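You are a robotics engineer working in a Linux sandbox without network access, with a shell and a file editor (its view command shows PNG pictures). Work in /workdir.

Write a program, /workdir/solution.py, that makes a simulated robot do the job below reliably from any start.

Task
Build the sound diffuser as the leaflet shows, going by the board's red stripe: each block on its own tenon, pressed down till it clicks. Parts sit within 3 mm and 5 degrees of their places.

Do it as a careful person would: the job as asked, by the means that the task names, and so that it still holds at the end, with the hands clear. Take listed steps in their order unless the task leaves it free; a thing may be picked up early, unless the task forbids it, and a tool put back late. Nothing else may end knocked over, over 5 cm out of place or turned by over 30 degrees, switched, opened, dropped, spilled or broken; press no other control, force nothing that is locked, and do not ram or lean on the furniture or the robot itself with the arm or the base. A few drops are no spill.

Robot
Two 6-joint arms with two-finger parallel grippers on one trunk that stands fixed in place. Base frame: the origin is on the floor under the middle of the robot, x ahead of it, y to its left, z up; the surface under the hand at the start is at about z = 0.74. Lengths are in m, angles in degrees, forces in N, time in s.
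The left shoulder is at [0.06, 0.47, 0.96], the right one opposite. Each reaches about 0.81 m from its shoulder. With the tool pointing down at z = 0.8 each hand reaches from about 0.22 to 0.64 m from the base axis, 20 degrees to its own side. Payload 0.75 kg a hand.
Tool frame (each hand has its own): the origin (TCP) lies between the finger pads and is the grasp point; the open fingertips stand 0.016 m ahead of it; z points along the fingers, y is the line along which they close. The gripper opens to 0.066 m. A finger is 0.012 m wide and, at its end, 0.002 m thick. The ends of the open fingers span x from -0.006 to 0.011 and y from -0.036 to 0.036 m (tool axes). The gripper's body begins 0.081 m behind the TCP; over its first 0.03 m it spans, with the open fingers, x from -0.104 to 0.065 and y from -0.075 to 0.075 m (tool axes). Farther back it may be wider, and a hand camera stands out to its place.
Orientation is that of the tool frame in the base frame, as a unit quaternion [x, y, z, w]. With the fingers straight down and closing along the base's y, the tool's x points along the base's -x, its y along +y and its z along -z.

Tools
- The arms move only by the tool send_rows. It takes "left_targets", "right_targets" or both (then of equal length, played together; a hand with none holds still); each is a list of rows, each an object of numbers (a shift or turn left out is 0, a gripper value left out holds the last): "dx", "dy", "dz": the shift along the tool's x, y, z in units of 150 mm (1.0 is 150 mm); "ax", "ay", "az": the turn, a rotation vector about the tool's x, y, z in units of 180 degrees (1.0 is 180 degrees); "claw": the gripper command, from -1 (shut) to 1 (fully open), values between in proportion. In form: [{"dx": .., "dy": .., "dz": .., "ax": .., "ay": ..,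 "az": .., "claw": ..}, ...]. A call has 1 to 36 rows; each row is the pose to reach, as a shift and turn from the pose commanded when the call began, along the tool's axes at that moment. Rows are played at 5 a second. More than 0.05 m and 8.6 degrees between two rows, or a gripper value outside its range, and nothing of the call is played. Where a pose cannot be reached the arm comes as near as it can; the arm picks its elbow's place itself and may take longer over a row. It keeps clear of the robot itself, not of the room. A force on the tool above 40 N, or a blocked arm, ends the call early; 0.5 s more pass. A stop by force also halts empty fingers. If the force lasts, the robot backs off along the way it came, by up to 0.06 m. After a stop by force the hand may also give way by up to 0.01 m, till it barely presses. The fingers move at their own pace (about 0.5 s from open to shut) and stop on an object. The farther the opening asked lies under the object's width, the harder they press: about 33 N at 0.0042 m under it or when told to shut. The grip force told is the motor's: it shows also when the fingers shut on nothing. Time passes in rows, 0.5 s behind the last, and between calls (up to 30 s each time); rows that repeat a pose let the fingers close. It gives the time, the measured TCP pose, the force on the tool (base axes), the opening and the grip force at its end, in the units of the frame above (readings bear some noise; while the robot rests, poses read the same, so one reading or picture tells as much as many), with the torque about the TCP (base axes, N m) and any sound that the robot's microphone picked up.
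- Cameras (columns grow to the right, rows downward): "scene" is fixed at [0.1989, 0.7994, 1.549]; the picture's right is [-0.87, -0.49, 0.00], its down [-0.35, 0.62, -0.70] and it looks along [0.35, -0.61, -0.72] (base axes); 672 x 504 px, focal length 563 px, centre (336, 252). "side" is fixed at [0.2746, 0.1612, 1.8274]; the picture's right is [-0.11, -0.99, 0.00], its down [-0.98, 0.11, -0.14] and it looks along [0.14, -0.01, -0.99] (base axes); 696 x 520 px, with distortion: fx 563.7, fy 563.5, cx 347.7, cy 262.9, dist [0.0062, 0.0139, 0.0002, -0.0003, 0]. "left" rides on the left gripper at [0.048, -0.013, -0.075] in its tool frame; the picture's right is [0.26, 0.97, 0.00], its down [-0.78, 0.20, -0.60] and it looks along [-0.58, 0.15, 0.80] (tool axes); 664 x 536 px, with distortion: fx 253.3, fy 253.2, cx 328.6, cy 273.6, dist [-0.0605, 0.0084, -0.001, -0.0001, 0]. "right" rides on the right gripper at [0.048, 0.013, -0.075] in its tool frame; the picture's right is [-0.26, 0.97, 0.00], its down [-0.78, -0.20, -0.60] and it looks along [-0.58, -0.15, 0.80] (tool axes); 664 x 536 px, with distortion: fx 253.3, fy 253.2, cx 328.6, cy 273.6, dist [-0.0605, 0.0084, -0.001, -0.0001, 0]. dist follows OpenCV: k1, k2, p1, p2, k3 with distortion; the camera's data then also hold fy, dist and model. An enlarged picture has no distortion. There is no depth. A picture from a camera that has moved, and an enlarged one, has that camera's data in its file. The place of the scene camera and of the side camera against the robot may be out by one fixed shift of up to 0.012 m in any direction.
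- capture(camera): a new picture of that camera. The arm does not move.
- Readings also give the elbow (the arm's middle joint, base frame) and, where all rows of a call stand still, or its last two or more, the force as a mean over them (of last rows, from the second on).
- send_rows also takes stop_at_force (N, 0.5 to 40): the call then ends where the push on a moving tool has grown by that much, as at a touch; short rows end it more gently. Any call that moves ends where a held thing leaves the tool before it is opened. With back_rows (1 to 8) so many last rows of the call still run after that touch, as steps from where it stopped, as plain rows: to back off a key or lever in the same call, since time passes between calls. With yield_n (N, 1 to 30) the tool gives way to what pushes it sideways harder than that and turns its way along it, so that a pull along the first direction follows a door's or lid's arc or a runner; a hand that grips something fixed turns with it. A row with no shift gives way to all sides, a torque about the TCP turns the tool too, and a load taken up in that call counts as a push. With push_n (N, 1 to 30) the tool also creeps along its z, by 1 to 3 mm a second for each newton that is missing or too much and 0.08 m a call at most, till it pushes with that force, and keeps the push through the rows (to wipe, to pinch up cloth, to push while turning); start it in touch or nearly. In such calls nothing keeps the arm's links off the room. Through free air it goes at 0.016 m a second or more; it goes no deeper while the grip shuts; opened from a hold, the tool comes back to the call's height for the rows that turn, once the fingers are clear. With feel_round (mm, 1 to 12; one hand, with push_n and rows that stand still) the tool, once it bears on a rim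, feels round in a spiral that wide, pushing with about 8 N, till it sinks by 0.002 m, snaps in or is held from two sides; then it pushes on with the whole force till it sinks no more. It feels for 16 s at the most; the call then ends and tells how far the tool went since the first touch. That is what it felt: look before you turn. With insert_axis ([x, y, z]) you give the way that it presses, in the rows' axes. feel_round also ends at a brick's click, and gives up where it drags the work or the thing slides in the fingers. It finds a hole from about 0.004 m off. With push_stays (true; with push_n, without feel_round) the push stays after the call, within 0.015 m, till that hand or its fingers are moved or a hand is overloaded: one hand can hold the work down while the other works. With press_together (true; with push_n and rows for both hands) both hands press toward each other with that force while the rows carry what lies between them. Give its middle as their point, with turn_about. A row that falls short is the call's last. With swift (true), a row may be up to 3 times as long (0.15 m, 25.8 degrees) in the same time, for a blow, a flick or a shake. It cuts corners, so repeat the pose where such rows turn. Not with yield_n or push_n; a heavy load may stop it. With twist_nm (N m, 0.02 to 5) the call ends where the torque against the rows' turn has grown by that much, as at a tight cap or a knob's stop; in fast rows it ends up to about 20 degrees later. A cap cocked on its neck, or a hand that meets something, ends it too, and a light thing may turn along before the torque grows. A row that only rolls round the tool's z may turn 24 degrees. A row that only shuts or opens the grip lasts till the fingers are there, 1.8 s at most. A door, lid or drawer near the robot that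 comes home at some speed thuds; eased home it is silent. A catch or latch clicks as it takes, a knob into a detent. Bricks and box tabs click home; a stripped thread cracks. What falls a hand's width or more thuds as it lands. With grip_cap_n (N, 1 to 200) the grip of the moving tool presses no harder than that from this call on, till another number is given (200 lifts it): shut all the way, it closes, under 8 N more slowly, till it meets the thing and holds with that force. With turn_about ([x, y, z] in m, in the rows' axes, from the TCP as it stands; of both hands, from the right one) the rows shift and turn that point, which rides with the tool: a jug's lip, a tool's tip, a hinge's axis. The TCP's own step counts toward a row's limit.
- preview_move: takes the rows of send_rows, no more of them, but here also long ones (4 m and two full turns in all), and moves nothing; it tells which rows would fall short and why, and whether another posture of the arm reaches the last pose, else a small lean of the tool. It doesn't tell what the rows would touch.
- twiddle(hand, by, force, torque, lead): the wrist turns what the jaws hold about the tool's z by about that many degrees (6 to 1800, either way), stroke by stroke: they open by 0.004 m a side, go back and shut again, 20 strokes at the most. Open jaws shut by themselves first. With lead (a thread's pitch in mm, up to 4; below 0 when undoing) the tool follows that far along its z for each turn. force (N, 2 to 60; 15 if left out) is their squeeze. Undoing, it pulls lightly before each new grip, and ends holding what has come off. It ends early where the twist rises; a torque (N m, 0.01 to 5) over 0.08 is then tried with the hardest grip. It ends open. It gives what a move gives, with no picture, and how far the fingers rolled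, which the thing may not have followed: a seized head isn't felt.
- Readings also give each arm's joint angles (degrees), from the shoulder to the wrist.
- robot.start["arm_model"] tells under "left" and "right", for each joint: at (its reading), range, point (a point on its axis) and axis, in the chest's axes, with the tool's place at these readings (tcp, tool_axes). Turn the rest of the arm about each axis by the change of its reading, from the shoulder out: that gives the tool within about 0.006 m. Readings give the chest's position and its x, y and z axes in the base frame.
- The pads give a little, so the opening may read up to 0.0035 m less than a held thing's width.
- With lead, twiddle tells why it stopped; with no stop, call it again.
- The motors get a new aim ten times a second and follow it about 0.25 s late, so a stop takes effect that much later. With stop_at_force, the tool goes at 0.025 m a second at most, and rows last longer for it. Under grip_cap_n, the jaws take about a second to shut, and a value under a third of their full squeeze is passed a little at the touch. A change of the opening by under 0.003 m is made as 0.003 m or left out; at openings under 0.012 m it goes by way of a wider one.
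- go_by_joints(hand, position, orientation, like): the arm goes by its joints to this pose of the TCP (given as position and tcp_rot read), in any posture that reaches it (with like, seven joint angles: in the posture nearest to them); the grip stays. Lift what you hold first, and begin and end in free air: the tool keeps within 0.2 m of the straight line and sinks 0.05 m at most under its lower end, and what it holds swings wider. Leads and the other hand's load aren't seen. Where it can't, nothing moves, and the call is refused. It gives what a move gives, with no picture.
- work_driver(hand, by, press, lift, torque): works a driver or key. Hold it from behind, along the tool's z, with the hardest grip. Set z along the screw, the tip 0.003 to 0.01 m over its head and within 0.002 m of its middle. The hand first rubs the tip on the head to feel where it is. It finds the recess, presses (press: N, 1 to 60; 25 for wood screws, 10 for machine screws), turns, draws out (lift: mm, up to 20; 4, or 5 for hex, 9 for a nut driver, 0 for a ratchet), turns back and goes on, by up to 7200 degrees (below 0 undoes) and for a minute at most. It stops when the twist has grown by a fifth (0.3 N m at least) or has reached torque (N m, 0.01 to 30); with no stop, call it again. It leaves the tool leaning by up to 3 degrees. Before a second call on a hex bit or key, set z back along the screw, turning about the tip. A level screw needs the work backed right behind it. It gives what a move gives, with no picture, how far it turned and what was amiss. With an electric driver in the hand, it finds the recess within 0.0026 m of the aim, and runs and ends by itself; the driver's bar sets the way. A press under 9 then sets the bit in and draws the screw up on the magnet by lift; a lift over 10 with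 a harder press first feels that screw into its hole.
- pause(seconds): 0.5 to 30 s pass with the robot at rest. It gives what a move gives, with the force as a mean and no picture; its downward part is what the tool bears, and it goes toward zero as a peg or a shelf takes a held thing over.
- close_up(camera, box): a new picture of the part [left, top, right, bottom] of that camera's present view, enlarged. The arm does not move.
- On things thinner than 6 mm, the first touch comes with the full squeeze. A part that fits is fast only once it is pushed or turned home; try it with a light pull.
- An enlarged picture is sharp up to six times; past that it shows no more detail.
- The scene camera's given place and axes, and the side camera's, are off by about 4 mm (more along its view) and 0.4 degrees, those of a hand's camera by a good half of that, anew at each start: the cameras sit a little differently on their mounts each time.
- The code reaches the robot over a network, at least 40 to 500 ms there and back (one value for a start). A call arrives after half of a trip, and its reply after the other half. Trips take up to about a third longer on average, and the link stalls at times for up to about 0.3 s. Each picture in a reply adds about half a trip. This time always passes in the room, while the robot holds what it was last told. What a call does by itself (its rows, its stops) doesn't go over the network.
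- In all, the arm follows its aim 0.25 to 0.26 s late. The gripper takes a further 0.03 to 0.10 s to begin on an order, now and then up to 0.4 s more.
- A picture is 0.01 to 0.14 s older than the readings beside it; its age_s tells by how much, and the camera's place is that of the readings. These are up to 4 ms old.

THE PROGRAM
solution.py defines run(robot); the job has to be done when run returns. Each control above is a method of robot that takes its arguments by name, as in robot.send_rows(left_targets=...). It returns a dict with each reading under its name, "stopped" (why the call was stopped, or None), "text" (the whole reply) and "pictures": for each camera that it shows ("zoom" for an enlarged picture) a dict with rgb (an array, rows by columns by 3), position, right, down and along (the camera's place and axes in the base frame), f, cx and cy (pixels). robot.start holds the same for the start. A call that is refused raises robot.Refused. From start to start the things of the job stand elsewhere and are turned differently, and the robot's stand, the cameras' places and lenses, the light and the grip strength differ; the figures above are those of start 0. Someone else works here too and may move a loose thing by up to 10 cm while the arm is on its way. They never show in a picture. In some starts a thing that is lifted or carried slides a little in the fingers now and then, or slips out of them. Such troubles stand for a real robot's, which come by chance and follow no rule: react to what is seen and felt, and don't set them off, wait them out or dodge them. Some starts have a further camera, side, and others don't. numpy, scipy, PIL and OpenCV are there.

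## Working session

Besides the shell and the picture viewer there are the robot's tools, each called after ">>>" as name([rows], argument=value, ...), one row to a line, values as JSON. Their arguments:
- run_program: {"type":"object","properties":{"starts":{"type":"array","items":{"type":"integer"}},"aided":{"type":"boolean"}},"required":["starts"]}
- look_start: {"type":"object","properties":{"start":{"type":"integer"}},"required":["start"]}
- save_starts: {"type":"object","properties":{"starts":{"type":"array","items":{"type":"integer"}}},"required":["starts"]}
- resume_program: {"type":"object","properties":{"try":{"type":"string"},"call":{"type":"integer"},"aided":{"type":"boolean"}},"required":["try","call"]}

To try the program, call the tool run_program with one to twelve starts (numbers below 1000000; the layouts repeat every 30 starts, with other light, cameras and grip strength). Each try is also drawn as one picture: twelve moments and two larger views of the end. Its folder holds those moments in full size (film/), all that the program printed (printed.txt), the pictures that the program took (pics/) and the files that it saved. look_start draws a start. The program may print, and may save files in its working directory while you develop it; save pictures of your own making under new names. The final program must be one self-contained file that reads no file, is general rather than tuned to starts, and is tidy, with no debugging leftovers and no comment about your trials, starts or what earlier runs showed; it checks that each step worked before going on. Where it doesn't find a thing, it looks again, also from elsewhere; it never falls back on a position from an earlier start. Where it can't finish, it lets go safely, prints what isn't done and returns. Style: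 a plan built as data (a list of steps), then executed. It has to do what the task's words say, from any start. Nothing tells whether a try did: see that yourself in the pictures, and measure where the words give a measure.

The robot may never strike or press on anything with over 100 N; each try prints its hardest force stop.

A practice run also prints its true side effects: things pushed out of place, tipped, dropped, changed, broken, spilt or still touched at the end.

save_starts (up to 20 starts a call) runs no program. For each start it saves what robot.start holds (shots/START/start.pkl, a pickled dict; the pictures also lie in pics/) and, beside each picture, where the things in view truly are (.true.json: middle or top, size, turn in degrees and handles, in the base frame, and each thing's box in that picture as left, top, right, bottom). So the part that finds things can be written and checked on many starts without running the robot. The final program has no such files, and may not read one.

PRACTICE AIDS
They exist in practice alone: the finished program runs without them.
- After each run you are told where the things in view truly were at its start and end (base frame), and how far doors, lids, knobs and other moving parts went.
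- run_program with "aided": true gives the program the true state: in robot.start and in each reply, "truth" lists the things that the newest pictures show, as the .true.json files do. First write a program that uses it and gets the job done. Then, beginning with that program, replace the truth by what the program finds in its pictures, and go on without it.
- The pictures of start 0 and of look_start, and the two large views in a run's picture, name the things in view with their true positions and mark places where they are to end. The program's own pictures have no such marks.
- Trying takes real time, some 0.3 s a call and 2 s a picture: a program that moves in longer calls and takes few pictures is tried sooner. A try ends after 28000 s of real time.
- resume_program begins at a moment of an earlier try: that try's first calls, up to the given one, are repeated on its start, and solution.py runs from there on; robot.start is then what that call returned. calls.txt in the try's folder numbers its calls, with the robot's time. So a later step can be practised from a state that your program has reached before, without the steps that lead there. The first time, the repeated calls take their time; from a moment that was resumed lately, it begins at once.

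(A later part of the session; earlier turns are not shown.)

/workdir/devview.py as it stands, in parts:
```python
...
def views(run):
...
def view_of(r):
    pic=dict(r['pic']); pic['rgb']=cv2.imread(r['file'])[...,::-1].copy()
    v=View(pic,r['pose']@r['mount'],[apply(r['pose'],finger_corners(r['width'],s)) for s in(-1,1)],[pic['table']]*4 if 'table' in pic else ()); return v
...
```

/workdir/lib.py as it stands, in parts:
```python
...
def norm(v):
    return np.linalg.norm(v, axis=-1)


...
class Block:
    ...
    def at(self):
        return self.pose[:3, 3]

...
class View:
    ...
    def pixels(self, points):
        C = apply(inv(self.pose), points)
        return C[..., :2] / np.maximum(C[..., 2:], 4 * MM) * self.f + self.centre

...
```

View /workdir/view/ends.png

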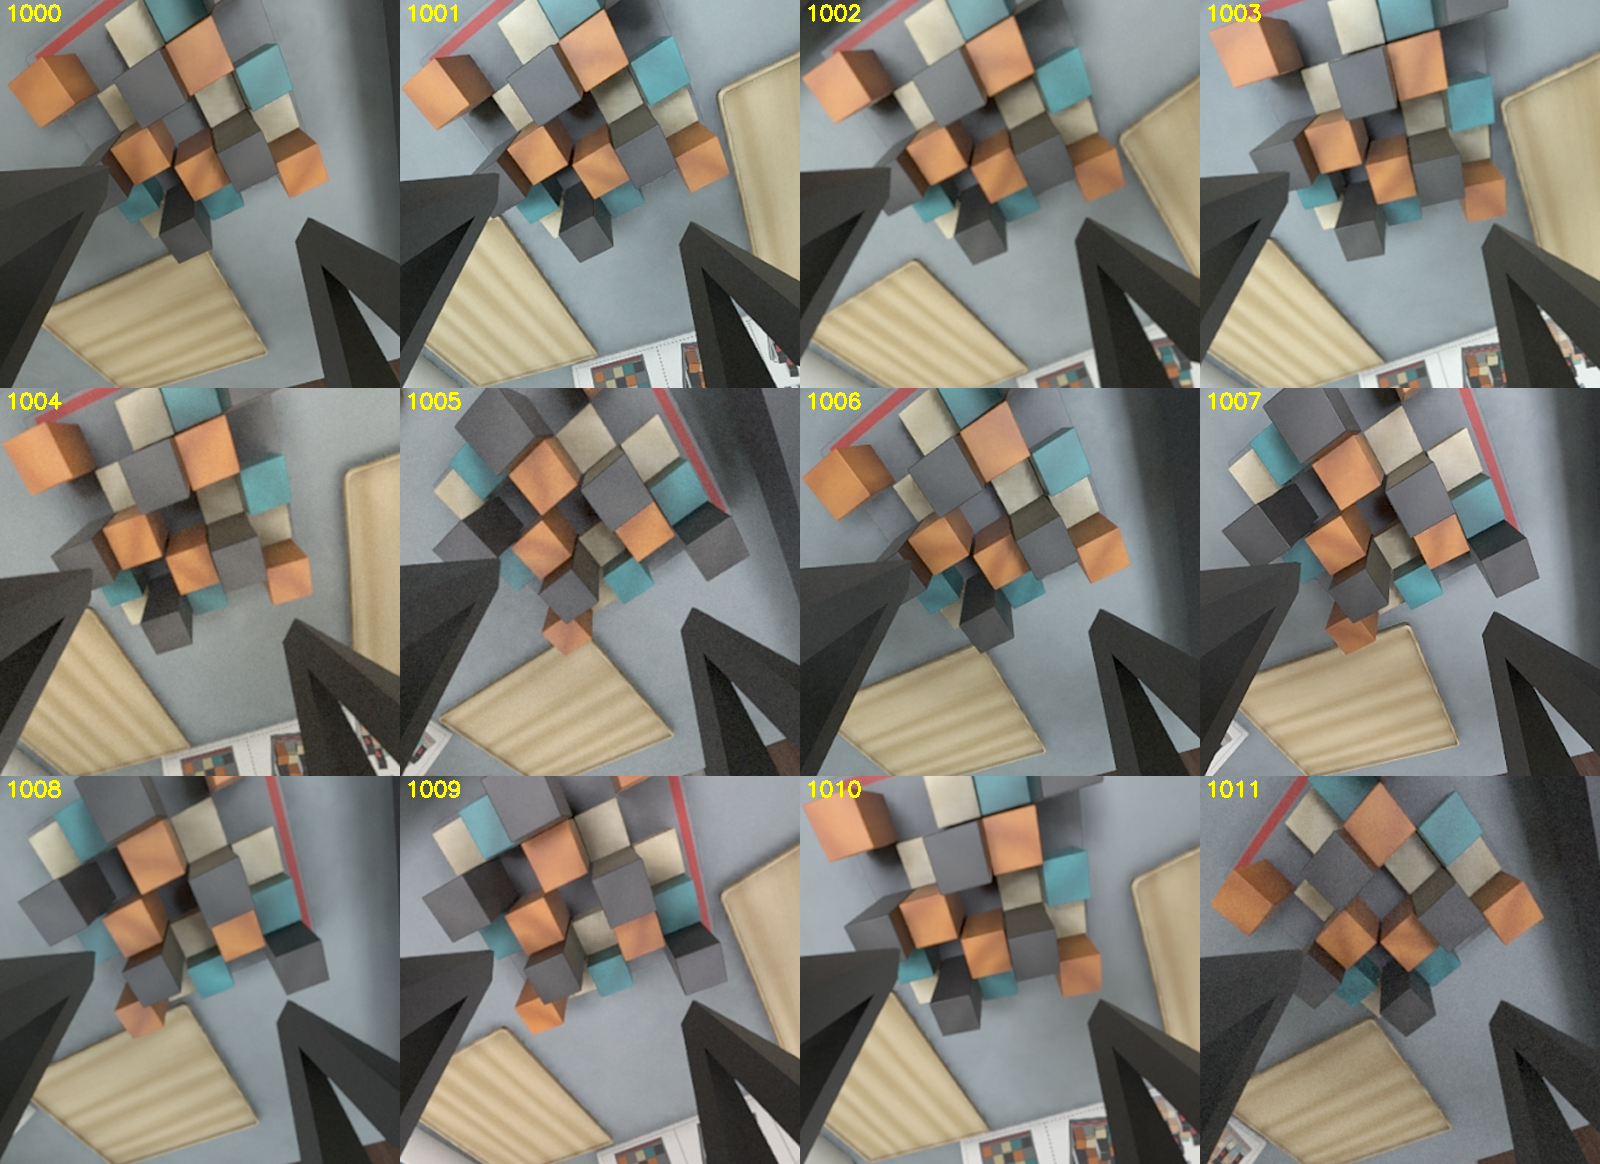

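```bash
cd /workdir; cat dev.py | head -120; cat devview.py; cat runs/038_start184/printed.txt | cut -c1-200; ls runs/038_start184 | head -40
```

```text
# ==== dev only
import pickle, time, functools, traceback, os
np.set_printoptions(precision=2, suppress=True, linewidth=220)
_LOG = open('log.txt', 'a'); _S = dict(depth=0, n=0, clock=0, truth=None, job=None, pic=0)
def log(*a): print(' ' * _S['depth'], *a, sep=' ', file=_LOG, flush=True)
_U = np.array([MM] * 3 + [DEG] * 3)
def _fmt(x):
    if isinstance(x, Arm): return x.side
    if isinstance(x, Block): return f"<{x.kind} {x.at.round(3).tolist()} tilt{tilt_of(x.pose)/DEG:.0f} m{x.merit:.2f} e{x.ends_known:.1f}>"
    if isinstance(x, Grasp): return f"<G {x.arm.side} skew{x.skew/DEG:.0f} cost{x.cost:.1f}>"
    if isinstance(x, Fit): return f"<Fit {_fmt(x.pose)} sup{x.support:.2f} seen{x.seen:.0f}>"
    if isinstance(x, View): return f"v{getattr(x,'n','')}"
    if isinstance(x, Box): return 'box'
    if isinstance(x, np.ndarray) and x.shape == (4, 4): return f"[{(x[:3,3]/MM).round(1).tolist()} y{yaw_of(x)/DEG:.1f} t{tilt_of(x)/DEG:.1f}]"
    if isinstance(x, np.ndarray) and x.shape == (6,): return str(x / _U)
    if isinstance(x, np.ndarray): return str(x.round(3).tolist())
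    if isinstance(x, (tuple, list)): return '(' + ', '.join(map(_fmt, x)) + ')'
    if isinstance(x, float): return f"{x:.4g}"
    return str(x)
def _trace(owner, name, after=None, quiet=False):
    f = owner[name] if isinstance(owner, dict) else getattr(owner, name)
    @functools.wraps(f)
    def g(*a, **k):
        shown = [x for x in a if not isinstance(x, (Bench, Relief, dict, Board))]
        if not quiet: log(f"{name}{_fmt(shown)} #{_S['n']} t{_S['clock']:.0f}")
        _S['depth'] += 1; t = time.process_time()
        try: r = f(*a, **k)
        except Trouble as e:
            log('!!', name, e); raise
        finally: _S['depth'] -= 1
        t = time.process_time() - t
        if after or r is not None: log(f" {name} ->", after(r, *a) if after else _fmt(r), f"cpu{t:.1f}" if t > 1 and quiet else '')
        return r
    if isinstance(owner, dict): owner[name] = g
    else: setattr(owner, name, g)
for _n in 'calibrate_arms check_board draw_board pick put_down peer_at_ends seat_block pass_edge press_home fit_block inspect make_room recover take_stock scrutinise dislodge clear_board survey_table study_leaflet find_board'.split():
    _trace(Job, _n)
for _n in 'plan_pull follow_board sight_seat'.split(): _trace(Job, _n, quiet=True)
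_trace(Job, 'gauge', lambda r, j, a, v: _fmt(a.held.pose) + f" before{_S.pop('as',0):.2f} sup{_S.get('sup',0):.2f} fits{_S.pop('fits',0)}", True)
_trace(Job, 'note_blocks', lambda r, j, v, *a: _fmt(v) + ' ' + ' '.join(f"{k}{sum(b.kind==k for b in j.blocks)}" for k in HEIGHTS), True)
for _n in 'plan_drag plan_move find_stray plan_clearing plan_shove'.split(): _trace(globals(), _n, quiet=True)
_trace(globals(), 'calibrate', lambda r, s, *a: _fmt(r) + ' ' + str(s[-1][0].offsets / DEG), True)
_aim = Slack.aim
def _a(self, q, way):
    r = _aim(self, q, way)
    if np.ndim(q) == 2: _S['aim'] = (q, way, r)
    return r
Slack.aim = _a
_trace(globals(), 'find_blocks', lambda r, *a: _fmt(r), True)
_fit = fit
def fit(*a, **k):
    r = _fit(*a, **k)
    if k.get('reach') == 2: _S['as'] = r.support
    if k.get('reach') == 6: _S['sup'] = r.support if not _S.get('fits') else max(_S['sup'], r.support); _S['fits'] = _S.get('fits', 0) + 1
    return r
_move = Arm.move
def _m(self, *goals, **k):
    q0 = self.q
    try:
        _move(self, *goals, **k)
        with open('moves.pkl', 'ab') as f: pickle.dump((self.side, q0, *_S['aim'], self.q, k.get('free', True), self.held and self.held.kind, self.force), f)
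    finally: log(f"move {self.side[0]} {_fmt(goals[-1])} off{(gap(self.pose, goals[-1]) / _U).round(1).tolist()} F{self.force.round().tolist()} w{self.width/MM:.1f} #{_S['n']}")
Arm.move = _m
_bd = Arm.bear_down
def _b(self, force):
    _bd(self, force); log('bear', force, 'F', self.force.round().tolist(), 'z %.1f' % (self.pose[2, 3] / MM))
Arm.bear_down = _b
_look = Bench.look
def _l(self, arm):
    v = _look(self, arm); v.n = _S['n']; _S['picture']['table'] = v.table
    with open('views.pkl', 'ab') as f:
        pickle.dump(dict(n=v.n, side=arm.side, q=arm.q, pose=arm.pose, mount=arm.mount, width=arm.width, pic={k: x for k, x in _S['picture'].items() if k != 'rgb'},
            held=arm.held and (arm.held.kind, arm.held.pose), board=self.board and (self.board.pose, set(self.board.filled)),
            blocks=[(b.kind, b.pose, b.ends_known, b.merit) for b in self.blocks], truth=_S['truth']), f)
    return v
Bench.look = _l
class _Robot:
    def __init__(s, robot): s._r = robot; s.start = robot.start; s.Refused = robot.Refused
    def __getattr__(s, name):
        def call(**k):
            _S['n'] += 1; r = getattr(s._r, name)(**k); _S['clock'] = r.get('clock', _S['clock'])
            if name == 'capture': _S['truth'] = r.get('truth'); _S['picture'] = r['pictures'][k['camera']]
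            if r.get('heard'): log('HEARD', r['heard'], f"#{_S['n']}")
            if r.get('stopped'): log('STOPPED', r['stopped'], f"#{_S['n']}")
            return r
        return call
for _p in (PREPARATION,):
    _p[:] = [(s[0], getattr(Job, s[1].__name__), *s[2:]) for s in _p]
import zlib
def _save(job):
    keep = job.robot, job.ground.grid
    job.robot = job.ground.grid = None
    for a in job.arms.values(): a.robot = None
    open(f"ck_{_S['n']}.z", 'wb').write(zlib.compress(pickle.dumps(_plain(job)), 1))
    job.robot, job.ground.grid = keep
    for a in job.arms.values(): a.robot = job.robot
def _plain(x):
    return dict(arms={s: {k: ({a: b for a, b in vars(v).items() if a != 'links'} if k in ('links', 'slack') else v and vars(v) if k == 'held' else v) for k, v in vars(a).items()} for s, a in x.arms.items()},
        calibrated=[a.side for a in x.calibrated], parked=[a.side for a in x.parked], votes=x.ground.votes.astype(np.float16), heights=x.ground.heights,
        board=vars(x.board), blocks=[vars(b) for b in x.blocks], rest={k: v for k, v in vars(x).items() if k not in ('arms', 'calibrated', 'parked', 'ground', 'board', 'blocks', 'robot')})
def _load(path, robot):
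    d = pickle.loads(zlib.decompress(open(path, 'rb').read())); real = robot and robot.start
    class R: start = pickle.load(open('/workdir/shots/0/start.pkl', 'rb'))
    job = Job(R); job.robot = robot
    for s, a in job.arms.items():
        for k, v in d['arms'][s].items():
            if k in ('links', 'slack'): vars(getattr(a, k)).update(v)
            else: setattr(a, k, v and Block(**v) if k == 'held' else v)
        a.robot = robot
    job.calibrated, job.parked = ([job.arms[s] for s in d[k]] for k in ('calibrated', 'parked'))
    job.ground.votes, job.ground.heights = d['votes'].astype(np.float32), d['heights']
    job.board, job.blocks = Board(**d['board']), [Block(**b) for b in d['blocks']]; vars(job).update(d['rest'])
    _S['n'] = int(path.split('_')[-1][:-2]); return job
_fb = Job.fit_block
def _fit_block(self, cell):
    if not any(a.held for a in self.arms.values()): _save(self)
    return _fb(self, cell)
Job.fit_block = _fit_block
exec(open('/workdir/offline.py').read())
import os
def views(run):
    d=glob.glob(f'/workdir/runs/{run}*')[0]; out={}
    with open(d+'/views.pkl','rb') as f:
        while True:
            try: r=pickle.load(f)
            except EOFError: break
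            out[r['n']]=r
    files=sorted([f for f in glob.glob(d+'/pics/*.png') if f.endswith(('left.png','right.png')) and not os.path.basename(f).startswith('000')],key=lambda f:int(os.path.basename(f).split('_')[0]))
    for r,f in zip(out.values(),files): r['file']=f; assert r['side'] in f
    return out
def view_of(r):
    pic=dict(r['pic']); pic['rgb']=cv2.imread(r['file'])[...,::-1].copy()
    v=View(pic,r['pose']@r['mount'],[apply(r['pose'],finger_corners(r['width'],s)) for s in(-1,1)],[pic['table']]*4 if 'table' in pic else ()); return v
def world(r):
    return [Block(*b) for b in r['blocks']], r['board'] and Board(r['board'][0],PAT,r['board'][1])
def draw(r,k=2):
    v=view_of(r); im=canvas(v,k); bs,board=world(r)
    for b in bs: dots(im,v,BLOCK_EDGES[b.kind],b.pose,(),[o.box() for o in bs if o is not b],(0,255,0),k)
    if board: dots(im,v,board.edges(),board.pose,Board(np.eye(4),PAT,board.filled).parts(),(),(255,255,0),k)
    if r['held']: dots(im,v,BLOCK_EDGES[r['held'][0]],r['pose']@r['held'][1],(),(),(0,0,255),k)
    cv2.putText(im,f"{r['n']} {r['side']}",(10,30),0,1,(0,255,255),2)
    return im
if __name__=='__main__' and len(sys.argv)>2:
    V=views(sys.argv[1]); ns=[int(a) for a in sys.argv[2:]]
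    mont([draw(V[n])[:800] for n in ns],'/workdir/view/m.png',min(len(ns),2 if len(ns)<=4 else 3),660 if len(ns)<=4 else 440)
fit the cream block in row 1, column 5: INJECTED drop
fit the cream block in row 1, column 5: INJECTED drop
fit the cream block in row 5, column 3: no cream block is in sight
fit the cream block in row 5, column 3: no cream block is in sight
fit the cream block in row 5, column 3: no cream block can be brought within reach
fit the cream block in row 5, column 3: no cream block can be brought within reach
fit the cream block in row 5, column 3: no cream block can be brought within reach
fit the cream block in row 5, column 3: no cream block can be brought within reach
fit the cream block in row 5, column 3: no cream block can be brought within reach
fit the cream block in row 5, column 3: no cream block can be brought within reach
Not done: fit the cream block in row 5, column 3; fit the teal block in row 1, column 3; fit the teal block in row 2, column 5; fit the teal block in row 3, column 1; fit the teal block in row 5, colu
calls.txt
ck_106.z
ck_179.z
ck_236.z
ck_283.z
ck_315.z
ck_357.z
ck_428.z
ck_496.z
ck_545.z
ck_594.z
ck_643.z
ck_692.z
ck_741.z
ck_85.z
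film
film.png
log.txt
moves.pkl
pics
printed.txt
solution.py
views.pkl
```

```bash
cd /workdir; cat src/40_view.py src/60_ground.py
```

```text
# ---------------------------------------------------------------- pictures


def ramp(x, zero, one):
    return np.clip((x - zero) / (one - zero), 0, 1)


def tones(rgb):
    """Log brightness, warmth (red against blue) and greenness of each pixel."""
    mix = np.array([[1 / 3, 1 / 3, 1 / 3], [1, 0, -1], [-0.5, 1, -0.5]])
    return cv2.transform(cv2.log(cv2.GaussianBlur(rgb.astype(np.float32), (0, 0), 0.7) + 12), mix)


COLOURS = {
    "table": lambda light, warm, green: ramp(abs(warm + 0.1 * np.minimum(light, 0)), 0.13, 0.06) * ramp(light, -0.9, -0.7) * ramp(light, 0.4, 0.25),
    "grey": lambda light, warm, green: ramp(abs(warm), 0.24, 0.16) * ramp(abs(green), 0.1, 0.05) * ramp(light, -0.95, -0.6),
    "shade": lambda light, warm, green: ramp(light, -0.85, -1.1),
    "red": lambda light, warm, green: ramp(warm, 0.45, 0.7) * ramp(green, -0.15, -0.3),
    "wood": lambda light, warm, green: ramp(warm, 0.22, 0.38) * ramp(green, -0.06, 0.0),
    "cream": lambda light, warm, green: ramp(warm, 0.16, 0.24) * ramp(warm + 0.1 * light, 0.56, 0.47) * ramp(light, -0.7, -0.4),
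    "teal": lambda light, warm, green: ramp(green - 0.2 * warm, 0.04, 0.12),
    "orange": lambda light, warm, green: ramp(warm - 2 * green, 0.5, 0.7) * ramp(green, -0.3, -0.2),
    "black": lambda light, warm, green: ramp(light + 1.5 * np.maximum(warm - 0.14, 0), -0.05, -0.3) * ramp(green - 0.2 * warm, 0.1, 0.04),
}


def sample(image, pixels, outside=None):
    """The image's values at these pixels, which may come in any shape."""
    flat = pixels.reshape(-1, 2).astype(np.float32)
    rows = np.vstack([flat, np.zeros((-len(flat) % 256 or 256, 2), np.float32)]).reshape(-1, 256, 2)
    border = cv2.BORDER_REPLICATE if outside is None else cv2.BORDER_CONSTANT
    values = cv2.remap(image, rows, None, cv2.INTER_LINEAR, borderMode=border, borderValue=outside or 0)
    return values.reshape(-1, *image.shape[2:])[: len(flat)].reshape(*pixels.shape[:-1], *image.shape[2:])


def entry(eye, points, box, grown=0.0):
    """The share of the way from the eye to each point at which the box is met, or infinity."""
    R, half = box.pose[:3, :3], box.half + grown
    start, rays = (eye - box.pose[:3, 3]) @ R, (points - eye) @ R + 1e-12
    a, b = (-half - start) / rays, (half - start) / rays
    near, far = np.moveaxis(np.minimum(a, b), -1, 0), np.moveaxis(np.maximum(a, b), -1, 0)
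    enter = np.maximum(np.maximum(near[0], near[1]), np.maximum(near[2], 0))
    return np.where(enter < np.minimum(np.minimum(far[0], far[1]), far[2]), enter, np.inf)


def hidden(eye, points, boxes, grown=0.0):
    """Which of the points lie behind one of the boxes."""
    return np.any([np.zeros(points.shape[:-1], bool), *(entry(eye, points, box, grown) < 1 for box in boxes)], axis=0)


class View:
    """An undistorted picture with its camera's pose, its colours taken relative to the table's."""

    def __init__(self, picture, pose=None, covers=(), earlier=()):
        rgb, self.f = picture["rgb"], picture["f"]
        self.centre = np.array([picture["cx"], picture["cy"]]) - 0.5
        if "dist" in picture:
            K = np.array([[self.f, 0, self.centre[0]], [0, self.f, self.centre[1]], [0, 0, 1]])
            lens = K.copy()
            lens[1, 1] = picture["fy"]
            rgb = cv2.undistort(rgb, lens, np.array(picture["dist"]), None, K)
        self.rgb = rgb
        self.pose = camera_pose(picture) if pose is None else pose
        self.whole = np.pad(np.ones(np.subtract(rgb.shape[:2], 6), np.float32), 3)
        self.clear, self.screens = self.whole.copy(), [STAND]
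        for points in covers:
            self.cover(self.clear, points, 0, 7)
        self.tone = tones(rgb)
        self.table = self.table_tone(earlier)
        self.tone -= self.table
        self.likenesses = {}

    @property
    def eye(self):
        return self.pose[:3, 3]

    def between_fingers(self, mount):
        """The same picture in tool axes, for what the fingers hold and so do not hide."""
        view = copy.copy(self)
        view.pose, view.clear, view.screens = mount, self.whole, []
        return view

    def pixels(self, points):
        C = apply(inv(self.pose), points)
        return C[..., :2] / np.maximum(C[..., 2:], 4 * MM) * self.f + self.centre

    def on_level(self, pixels, z):
        rays = np.concatenate([(pixels - self.centre) / self.f, np.ones_like(pixels[..., :1])], -1) @ self.pose[:3, :3].T
        return self.eye + rays * (z - self.eye[2]) / np.minimum(rays[..., 2:], -1e-3)

    def cover(self, image, points, value, rim=0):
        hull = cv2.convexHull(np.round(self.pixels(points) * 4).astype(np.int32))
        cv2.fillConvexPoly(image, hull, value, shift=2)
        if rim:
            cv2.polylines(image, [hull], True, value, rim, shift=2)

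    def sees(self, points):
        return (sample(self.clear, self.pixels(points), 0) > 0.99) & ~hidden(self.eye, points, self.screens)

    def table_tone(self, earlier):
        """The commonest bright, nearly grey tone where the table should be; earlier are this camera's past ones."""
        pixels = np.argwhere(self.clear[::6, ::6])[:, ::-1] * 6.0
        ground = self.on_level(pixels, TABLE)[:, :2]
        inside = np.all((ground > WORKSPACE[0]) & (ground < WORKSPACE[1]), axis=1)
        tone = sample(self.tone, pixels[inside] if inside.sum() > 200 else pixels)
        usual, leeway = (np.median(earlier, axis=0), (0.6, 0.08, 0.04)) if len(earlier) > 3 else ((4.9, -0.1, 0), (1, 0.35, 0.12))
        grey = tone[np.all(abs(tone - usual) < leeway, axis=1)]
        if len(grey) < 100:
            return np.float32(usual)
        return np.float32([np.percentile(grey[:, 0], 65), np.percentile(grey[:, 1], 40), np.median(grey[:, 2])])

    def likeness(self, name):
        """From 0 to 1 for each pixel: how well it suits the named colour."""
        if name not in self.likenesses:
            self.likenesses[name] = COLOURS[name](*cv2.split(self.tone)) * self.clear
        return self.likenesses[name]

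    def rectified(self, image, plane, step, size):
        """The image as laid on the plane's x and y, size pixels square round its origin."""
        C = (inv(self.pose) @ plane)[:3]
        K = np.array([[self.f, 0, self.centre[0]], [0, self.f, self.centre[1]], [0, 0, 1]])
        H = K @ np.c_[C[:, 0] * step, C[:, 1] * step, C[:, 3] - (C[:, 0] + C[:, 1]) * step * (size // 2)]
        return cv2.warpPerspective(image, H, (size, size), flags=cv2.INTER_LINEAR | cv2.WARP_INVERSE_MAP)


# ---------------------------------------------------------------- fitting models to edges

EDGE_WEIGHTS = np.array([1.0, 2.0, 2.5], np.float32)


@dataclass
class Fit:
    pose: np.ndarray
    information: np.ndarray  # about a nudge of the pose
    support: float  # the share of the edges in view that were found
    seen: float  # their length in pixels


def edges_in_view(view, edges, pose, own, others):
    """The edge rows that the camera should see, and their points in the model's frame."""
    point, along, one, other, extra = edges.transpose(1, 0, 2)
    sight = apply(inv(pose), view.eye) - point
    sight /= norm(sight)[:, None]
    a, b = (sight * one).sum(1), (sight * other).sum(1)
    outline = a * b < 0
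    out = np.where(outline[:, None], np.cross(along, sight), one + other)
    out *= (np.sign((out * (one + other)).sum(1)) / (norm(out) + 1e-9))[:, None]
    point = point + out * extra[:, :1]
    keep = np.flatnonzero(outline | ((np.minimum(a, b) > 0.12) & (extra[:, 1] > 0)))
    keep = keep[view.sees(apply(pose, point[keep]))]
    keep = keep[~hidden(view.eye, apply(pose, point[keep]), others, 1.5 * MM)]
    eye = apply(inv(pose), view.eye)
    lifted = point[keep] + sight[keep] * 4 * MM + out[keep] * 0.5 * MM
    keep = keep[~hidden(eye, lifted, own, -0.3 * MM)]
    return edges[keep], point[keep]


def fit(view, edges, guess, spread, others=(), own=(), reach=4.0, light=1.0, faint=0.15):
    """Draws a model onto the picture's edges, from the guess, which is off by about spread.

    others are boxes that may hide it, own its own boxes in its frame; reach is the search width in pixels.
    """
    pose, stiffness = guess, np.diag(np.array(spread, float) ** -2)
    widths = [*np.geomspace(reach, 0.8, int(3 + 2 * np.log2(reach))), 0.8]
    for turn, width in enumerate(widths):
        if turn % 3 == 0:
            rows, points = edges_in_view(view, edges, pose, own, others)
            if len(rows) < 8:
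                return Fit(guess, np.zeros((6, 6)), 0.0, 0.0)
        P = apply(pose, points)
        pixels = view.pixels(P)
        step = view.pixels(P + rows[:, 1] @ pose[:3, :3].T * rows[:, 4, 2:]) - pixels
        normal = step[:, ::-1] * (1, -1) / (norm(step)[:, None] + 1e-9)
        offsets = np.arange(-int(2.5 * width) - 4, int(2.5 * width) + 5)
        profile = sample(view.tone, pixels[:, None] + offsets[:, None] * normal[:, None])
        edge = norm((profile[:, 2:] - profile[:, :-2]) * EDGE_WEIGHTS * (light, 1, 1))
        before, middle, after = edge[:, :-2], edge[:, 1:-1], edge[:, 2:]
        peak = (middle >= after) & (middle > before)
        place = np.where(peak, offsets[2:-2] + 0.5 * (before - after) / np.minimum(before - 2 * middle + after, -1e-9), 0)
        vote = peak * middle**2 / (middle**2 + faint**2) * np.exp(-0.5 * (place / width) ** 2)
        total = vote.sum(1)
        miss, length = (vote * place).sum(1) / (total + 1e-9), np.minimum(norm(step), 4)
        weight = total / (total + 0.2) * length / 3 / max(1.0, width / 2) ** 2
        C = apply(inv(view.pose), P)
        slope = np.c_[normal, -(normal * C[:, :2]).sum(1) / C[:, 2]] * view.f / C[:, 2:] @ view.pose[:3, :3].T
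        J = np.c_[slope, np.cross(P - pose[:3, 3], slope)]
        information = J.T @ (J * weight[:, None])
        pose = nudged(pose, np.linalg.solve(information + stiffness, J.T @ (weight * miss) + stiffness @ gap(guess, pose)))
    return Fit(pose, information, float(np.minimum(total, 1) @ length / length.sum()), float(length.sum()))


def fit_to_all(views, edges, guess, doubt, others, reach):
    """The same for several pictures at once."""
    fits, stiffness = [fit(view, edges, guess, doubt, others, reach=reach, faint=0.1) for view in views], np.diag(doubt**-2)
    information, seen = sum(found.information for found in fits), sum(found.seen for found in fits)
    step = np.linalg.solve(information + stiffness, sum((found.information + stiffness) @ gap(found.pose, guess) for found in fits))
    return Fit(nudged(guess, step), information, sum(found.support * found.seen for found in fits) / (seen + 1e-9), seen)


# ---------------------------------------------------------------- what stands in the way

AREA = np.array([[0.0, -0.7], [0.9, 1.0]])
GRAIN = 2.5 * MM
CLUTTER_TOP = TABLE + 0.1
FRINGE_TOP = TABLE + 0.07  # round clutter, whose pale parts may pass for table


def disc(radius):
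    size = 2 * int(round(radius / GRAIN)) + 1
    return cv2.getStructuringElement(cv2.MORPH_ELLIPSE, (size, size))


def paint(image, box, value):
    corners = (box.corners()[:, :2] - AREA[0]) / GRAIN
    cv2.fillConvexPoly(image, cv2.convexHull(np.round(corners[:, ::-1] * 8).astype(np.int32)), float(value), shift=3)


def looked_up(image, points):
    places = np.clip(np.round((points[..., :2] - AREA[0]) / GRAIN).astype(int), 0, np.subtract(image.shape, 1))
    return image[places[..., 0], places[..., 1]]


class Ground:
    """The table as the pictures so far show it: bare, covered by a tray, or by something unknown."""

    def __init__(self):
        self.grid = level_grid(TABLE, GRAIN, AREA)
        self.inside = np.all((self.grid[..., :2] > WORKSPACE[0]) & (self.grid[..., :2] < WORKSPACE[1]), axis=2)
        self.votes = np.zeros((3, *self.inside.shape), np.float32)  # all, for bare table, for wood
        self.heights = np.full(self.inside.shape, CLUTTER_TOP, np.float32)

    def note(self, view, boxes):
        """Takes in a picture; boxes are the known things, which hide the table behind them."""
        clear = view.clear.copy()
        for box in boxes:
            view.cover(clear, Box(box.pose, box.half + 4 * MM).corners(), 0, 3)
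        pixels, sight = view.pixels(self.grid), view.eye - self.grid
        weight = sample(clear, pixels, 0) * ramp(sight[..., 2] / norm(sight), 0.45, 0.9)
        weight *= self.inside & ~hidden(view.eye, self.grid, view.screens)
        self.votes *= 1 - 0.6 * weight
        self.votes += weight * np.array([weight * 0 + 1, *(sample(view.likeness(name), pixels) for name in ("table", "wood"))])
        self.judge(boxes)

    def judge(self, boxes):
        seen = self.votes[0] > 0.05
        bare, wood = seen & (self.votes[1:] > 0.5 * self.votes[0])
        wood = cv2.morphologyEx(wood.astype(np.uint8), cv2.MORPH_OPEN, disc(3 * MM))
        trays, known = np.zeros_like(wood), np.zeros_like(wood)
        for outline in cv2.findContours(wood, cv2.RETR_EXTERNAL, cv2.CHAIN_APPROX_SIMPLE)[0]:
            if cv2.contourArea(outline) * GRAIN**2 > 0.08**2:
                cv2.fillConvexPoly(trays, cv2.convexHull(outline), 1)
        for box in boxes:
            paint(known, box, 1)
        explained = (trays | cv2.dilate(known, disc(40 * MM))) > 0
        unknown = cv2.morphologyEx((~bare & ~explained).astype(np.uint8), cv2.MORPH_OPEN, disc(22 * MM))
        clutter = cv2.morphologyEx(unknown & seen, cv2.MORPH_OPEN, disc(22 * MM))
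        unknown |= cv2.dilate(clutter, disc(25 * MM)) & ~explained
        fringe = cv2.dilate(clutter, np.ones_like(disc(80 * MM))) & ~explained
        floors = cv2.erode(trays, disc(15 * MM))
        zones = [(unknown > 0) | ~self.inside, fringe > 0, floors > 0, trays > 0]
        self.heights = np.select(zones, [CLUTTER_TOP, FRINGE_TOP, TRAY_FLOOR, TRAY_RIM], TABLE).astype(np.float32)

    def floor_at(self, point):
        return TRAY_FLOOR if TABLE + MM < looked_up(self.heights, point) < TRAY_RIM + MM else TABLE


class Relief:
    """The height of everything on the table, for keeping the hands clear of it."""

    def __init__(self, floor, boxes):
        heights = floor.copy()
        for box in sorted(boxes, key=lambda box: box.corners()[:, 2].max()):
            paint(heights, box, box.corners()[:, 2].max())
        self.widened = {0: np.maximum(heights, floor)}

    def rise(self, points, margin):
        """How far each point must go up to clear everything that is within the margin sideways."""
        if margin not in self.widened:
            self.widened[margin] = cv2.dilate(self.widened[0], disc(margin))
        return looked_up(self.widened[margin], points) - points[..., 2]
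```

```bash
cd /workdir; grep -n "DROPPED\|find_stray\|scrutinise(\|take_stock(\|note_blocks ->\|find_blocks ->\|peer_at\|fit_block(\|!!" runs/038_start184/log.txt | awk -F: '$1>300' | cut -c1-230 | sed -n 1,150p
```

```text
303:     find_blocks -> () 
304:    note_blocks -> v215 cream5 teal4 orange5 black5 
330: fit_block((1, 0)) #236 t435
331:  peer_at_ends(<cream [0.427, 0.337, 0.762] tilt90 m0.34 e0.0>) #236 t435
333:     find_blocks -> () 
334:    note_blocks -> v238 cream3 teal4 orange5 black5 
339:     find_blocks -> () 
340:    note_blocks -> v242 cream3 teal4 orange5 black5 
354:     find_blocks -> () 
355:    note_blocks -> v258 cream3 teal4 orange5 black5 
387: fit_block((2, 1)) #283 t503
390:     find_blocks -> () 
391:    note_blocks -> v286 cream2 teal4 orange5 black5 
431: fit_block((3, 3)) #315 t542
436:     find_blocks -> () 
437:    note_blocks -> v319 cream1 teal4 orange5 black5 
451:     find_blocks -> () 
452:    note_blocks -> v335 cream1 teal4 orange5 black5 
479: fit_block((4, 2)) #357 t603
480:  !! fit_block no cream block is in sight
486:     find_blocks -> () 
487:    note_blocks -> v360 cream0 teal4 orange5 black5 
488:  take_stock([0.299, 0.15, 0.834]) #360 t607
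490:     find_blocks -> () 
491:    note_blocks -> v362 cream0 teal4 orange5 black5 
492:   scrutinise([0.299, 0.15, 0.77]) #362 t609
494:      find_blocks -> () 
495:     note_blocks -> v364 cream0 teal4 orange5 black5 
497:      find_blocks -> () 
498:     note_blocks -> v366 cream0 teal4 orange5 black5 
500:      find_blocks -> () 
501:     note_blocks -> v368 cream0 teal4 orange5 black5 
502:     find_stray -> (<cream [0.425, 0.326, 0.76] tilt109 m0.51 e0.0>, -0.0007163) cpu5.7
503:   scrutinise([0.335, 0.188, 0.762]) #368 t622
505:      find_blocks -> () 
506:     note_blocks -> v370 cream0 teal4 orange5 black5 
508:      find_blocks -> () 
509:     note_blocks -> v372 cream0 teal4 orange5 black5 
511:      find_blocks -> () 
512:     note_blocks -> v374 cream0 teal4 orange5 black5 
513:     find_stray -> (<cream [0.421, 0.327, 0.764] tilt94 m0.32 e0.0>, -0.002041) cpu5.3
515:     find_blocks -> () 
516:    note_blocks -> v376 cream0 teal4 orange5 black5 
518:     find_blocks -> () 
519:    note_blocks -> v378 cream0 teal4 orange5 black5 
521:     find_blocks -> () 
522:    note_blocks -> v380 cream0 teal4 orange5 black5 
524:     find_blocks -> () 
525:    note_blocks -> v382 cream0 teal4 orange5 black5 
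529:     find_blocks -> () 
530:    note_blocks -> v387 cream0 teal4 orange5 black5 
533:     find_blocks -> () 
534:    note_blocks -> v390 cream0 teal4 orange5 black5 
537:     find_blocks -> () 
538:    note_blocks -> v393 cream0 teal4 orange5 black5 
541:     find_blocks -> () 
542:    note_blocks -> v396 cream0 teal4 orange5 black5 
544:     find_blocks -> () 
545:    note_blocks -> v398 cream0 teal4 orange5 black5 
548:     find_blocks -> () 
549:    note_blocks -> v401 cream0 teal4 orange5 black5 
552:     find_blocks -> () 
553:    note_blocks -> v404 cream0 teal4 orange5 black5 
555:     find_blocks -> () 
556:    note_blocks -> v406 cream0 teal4 orange5 black5 
557:   scrutinise([0.3, 0.08, 0.77]) #406 t724
559:      find_blocks -> () 
560:     note_blocks -> v408 cream0 teal4 orange5 black5 
562:      find_blocks -> () 
563:     note_blocks -> v410 cream0 teal4 orange5 black5 
565:      find_blocks -> () 
566:     note_blocks -> v412 cream0 teal4 orange5 black5 
567:     find_stray -> (<cream [0.371, 0.261, 0.777] tilt3 m0.91 e0.0>, -0.3517) cpu5.9
568:   scrutinise([0.3, 0.33, 0.77]) #412 t740
570:      find_blocks -> () 
571:     note_blocks -> v414 cream0 teal4 orange5 black5 
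573:      find_blocks -> () 
574:     note_blocks -> v416 cream0 teal4 orange5 black5 
576:      find_blocks -> () 
577:     note_blocks -> v418 cream0 teal4 orange5 black5 
578:     find_stray -> (<cream [0.423, 0.326, 0.76] tilt102 m0.59 e0.0>, -0.0001706) cpu5.4
579:   scrutinise([0.47, 0.08, 0.77]) #418 t762
581:      find_blocks -> () 
582:     note_blocks -> v420 cream0 teal4 orange5 black5 
584:      find_blocks -> () 
585:     note_blocks -> v422 cream0 teal4 orange5 black5 
587:      find_blocks -> () 
588:     note_blocks -> v424 cream0 teal4 orange5 black5 
589:     find_stray -> (<cream [0.487, -0.043, 0.811] tilt99 m0.26 e0.0>, 0.03631) cpu6.2
590:   scrutinise([0.47, 0.33, 0.77]) #424 t782
592:      find_blocks -> (<cream [0.421, 0.329, 0.761] tilt90 m0.67 e0.0>) 
593:     note_blocks -> v426 cream1 teal4 orange5 black5 
599:      find_blocks -> () 
600:     note_blocks -> v428 cream1 teal4 orange5 black5 
601: fit_block((4, 2)) #428 t796
602:  peer_at_ends(<cream [0.421, 0.329, 0.762] tilt90 m0.38 e0.0>) #428 t796
604:     find_blocks -> () 
605:    note_blocks -> v430 cream0 teal4 orange5 black5 
610:      find_blocks -> () 
611:     note_blocks -> v433 cream0 teal4 orange5 black5 
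623:  !! fit_block no cream block is in sight
630:     find_blocks -> () 
631:    note_blocks -> v450 cream0 teal4 orange5 black5 
632:  take_stock([0.523, 0.227, 0.844]) #450 t824
634:     find_blocks -> () 
635:    note_blocks -> v452 cream0 teal4 orange5 black5 
636:   scrutinise([0.523, 0.227, 0.77]) #452 t827
638:      find_blocks -> () 
639:     note_blocks -> v454 cream0 teal4 orange5 black5 
641:      find_blocks -> () 
642:     note_blocks -> v456 cream0 teal4 orange5 black5 
644:      find_blocks -> () 
645:     note_blocks -> v458 cream0 teal4 orange5 black5 
646:     find_stray -> (<cream [0.421, 0.325, 0.763] tilt111 m0.64 e0.0>, 0.003968) cpu4.9
647:   scrutinise([0.335, 0.188, 0.762]) #458 t840
649:      find_blocks -> () 
650:     note_blocks -> v460 cream0 teal4 orange5 black5 
652:      find_blocks -> () 
653:     note_blocks -> v462 cream0 teal4 orange5 black5 
655:      find_blocks -> () 
656:     note_blocks -> v464 cream0 teal4 orange5 black5 
657:     find_stray -> (<cream [0.422, 0.331, 0.764] tilt86 m0.27 e0.0>, -0.0005286) cpu5.0
659:     find_blocks -> () 
660:    note_blocks -> v466 cream0 teal4 orange5 black5 
662:     find_blocks -> () 
663:    note_blocks -> v468 cream0 teal4 orange5 black5 
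665:     find_blocks -> () 
666:    note_blocks -> v470 cream0 teal4 orange5 black5 
668:     find_blocks -> () 
669:    note_blocks -> v472 cream0 teal4 orange5 black5 
671:     find_blocks -> () 
672:    note_blocks -> v474 cream0 teal4 orange5 black5 
674:     find_blocks -> () 
675:    note_blocks -> v476 cream0 teal4 orange5 black5 
677:     find_blocks -> () 
678:    note_blocks -> v478 cream0 teal4 orange5 black5 
680:     find_blocks -> () 
681:    note_blocks -> v480 cream0 teal4 orange5 black5 
684:     find_blocks -> () 
685:    note_blocks -> v483 cream0 teal4 orange5 black5 
687:     find_blocks -> () 
688:    note_blocks -> v485 cream0 teal4 orange5 black5 
691:     find_blocks -> () 
692:    note_blocks -> v488 cream0 teal4 orange5 black5 
695:     find_blocks -> () 
696:    note_blocks -> v491 cream0 teal4 orange5 black5 
697:   scrutinise([0.47, 0.33, 0.77]) #491 t923
700:      find_blocks -> (<cream [0.421, 0.329, 0.761] tilt90 m0.73 e0.0>) 
701:     note_blocks -> v494 cream1 teal4 orange5 black5 
707:      find_blocks -> () 
```

```bash
cd /workdir; cat > t31.py <<'E'
from devview import *
run=sys.argv[1]; at=np.array([float(a) for a in sys.argv[2].split(',')]); V=views(run); ims=[]
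for n in sys.argv[3].split(','):
    r=V[int(n)]; v=view_of(r); c=v.pixels(at[None])[0]; s=int(0.07*v.f/norm(v.eye-at))
    M=np.array([[250/s,0,250-c[0]*250/s],[0,250/s,250-c[1]*250/s]])
    im=cv2.warpAffine(np.ascontiguousarray(v.rgb[...,::-1]),M,(500,500),flags=cv2.INTER_CUBIC)
    cv2.putText(im,n,(10,30),0,1,(0,255,255),2); ims.append(im)
while len(ims)%3: ims.append(ims[0]*0)
cv2.imwrite('/workdir/view/m.png',np.vstack([np.hstack(ims[i:i+3]) for i in range(0,len(ims),3)]))
E
python3 t31.py 038_start184 0.43,0.323,0.765 238,414,416,426,428,430; sed -n 1,40p runs/038_start184/log.txt >/dev/null; grep -n "DROPPED\|HEARD" runs/038_start184/log.txt | head
```

```text
121:   DROPPED cream [[426.7, 263.3, 817.7] y-177.3 t179.7]
155:   DROPPED cream [[413.6, 149.6, 823.1] y91.1 t179.9]
327:   HEARD snap #234
384:   HEARD snap #281
428:   HEARD snap #313
476:   HEARD snap #355
```

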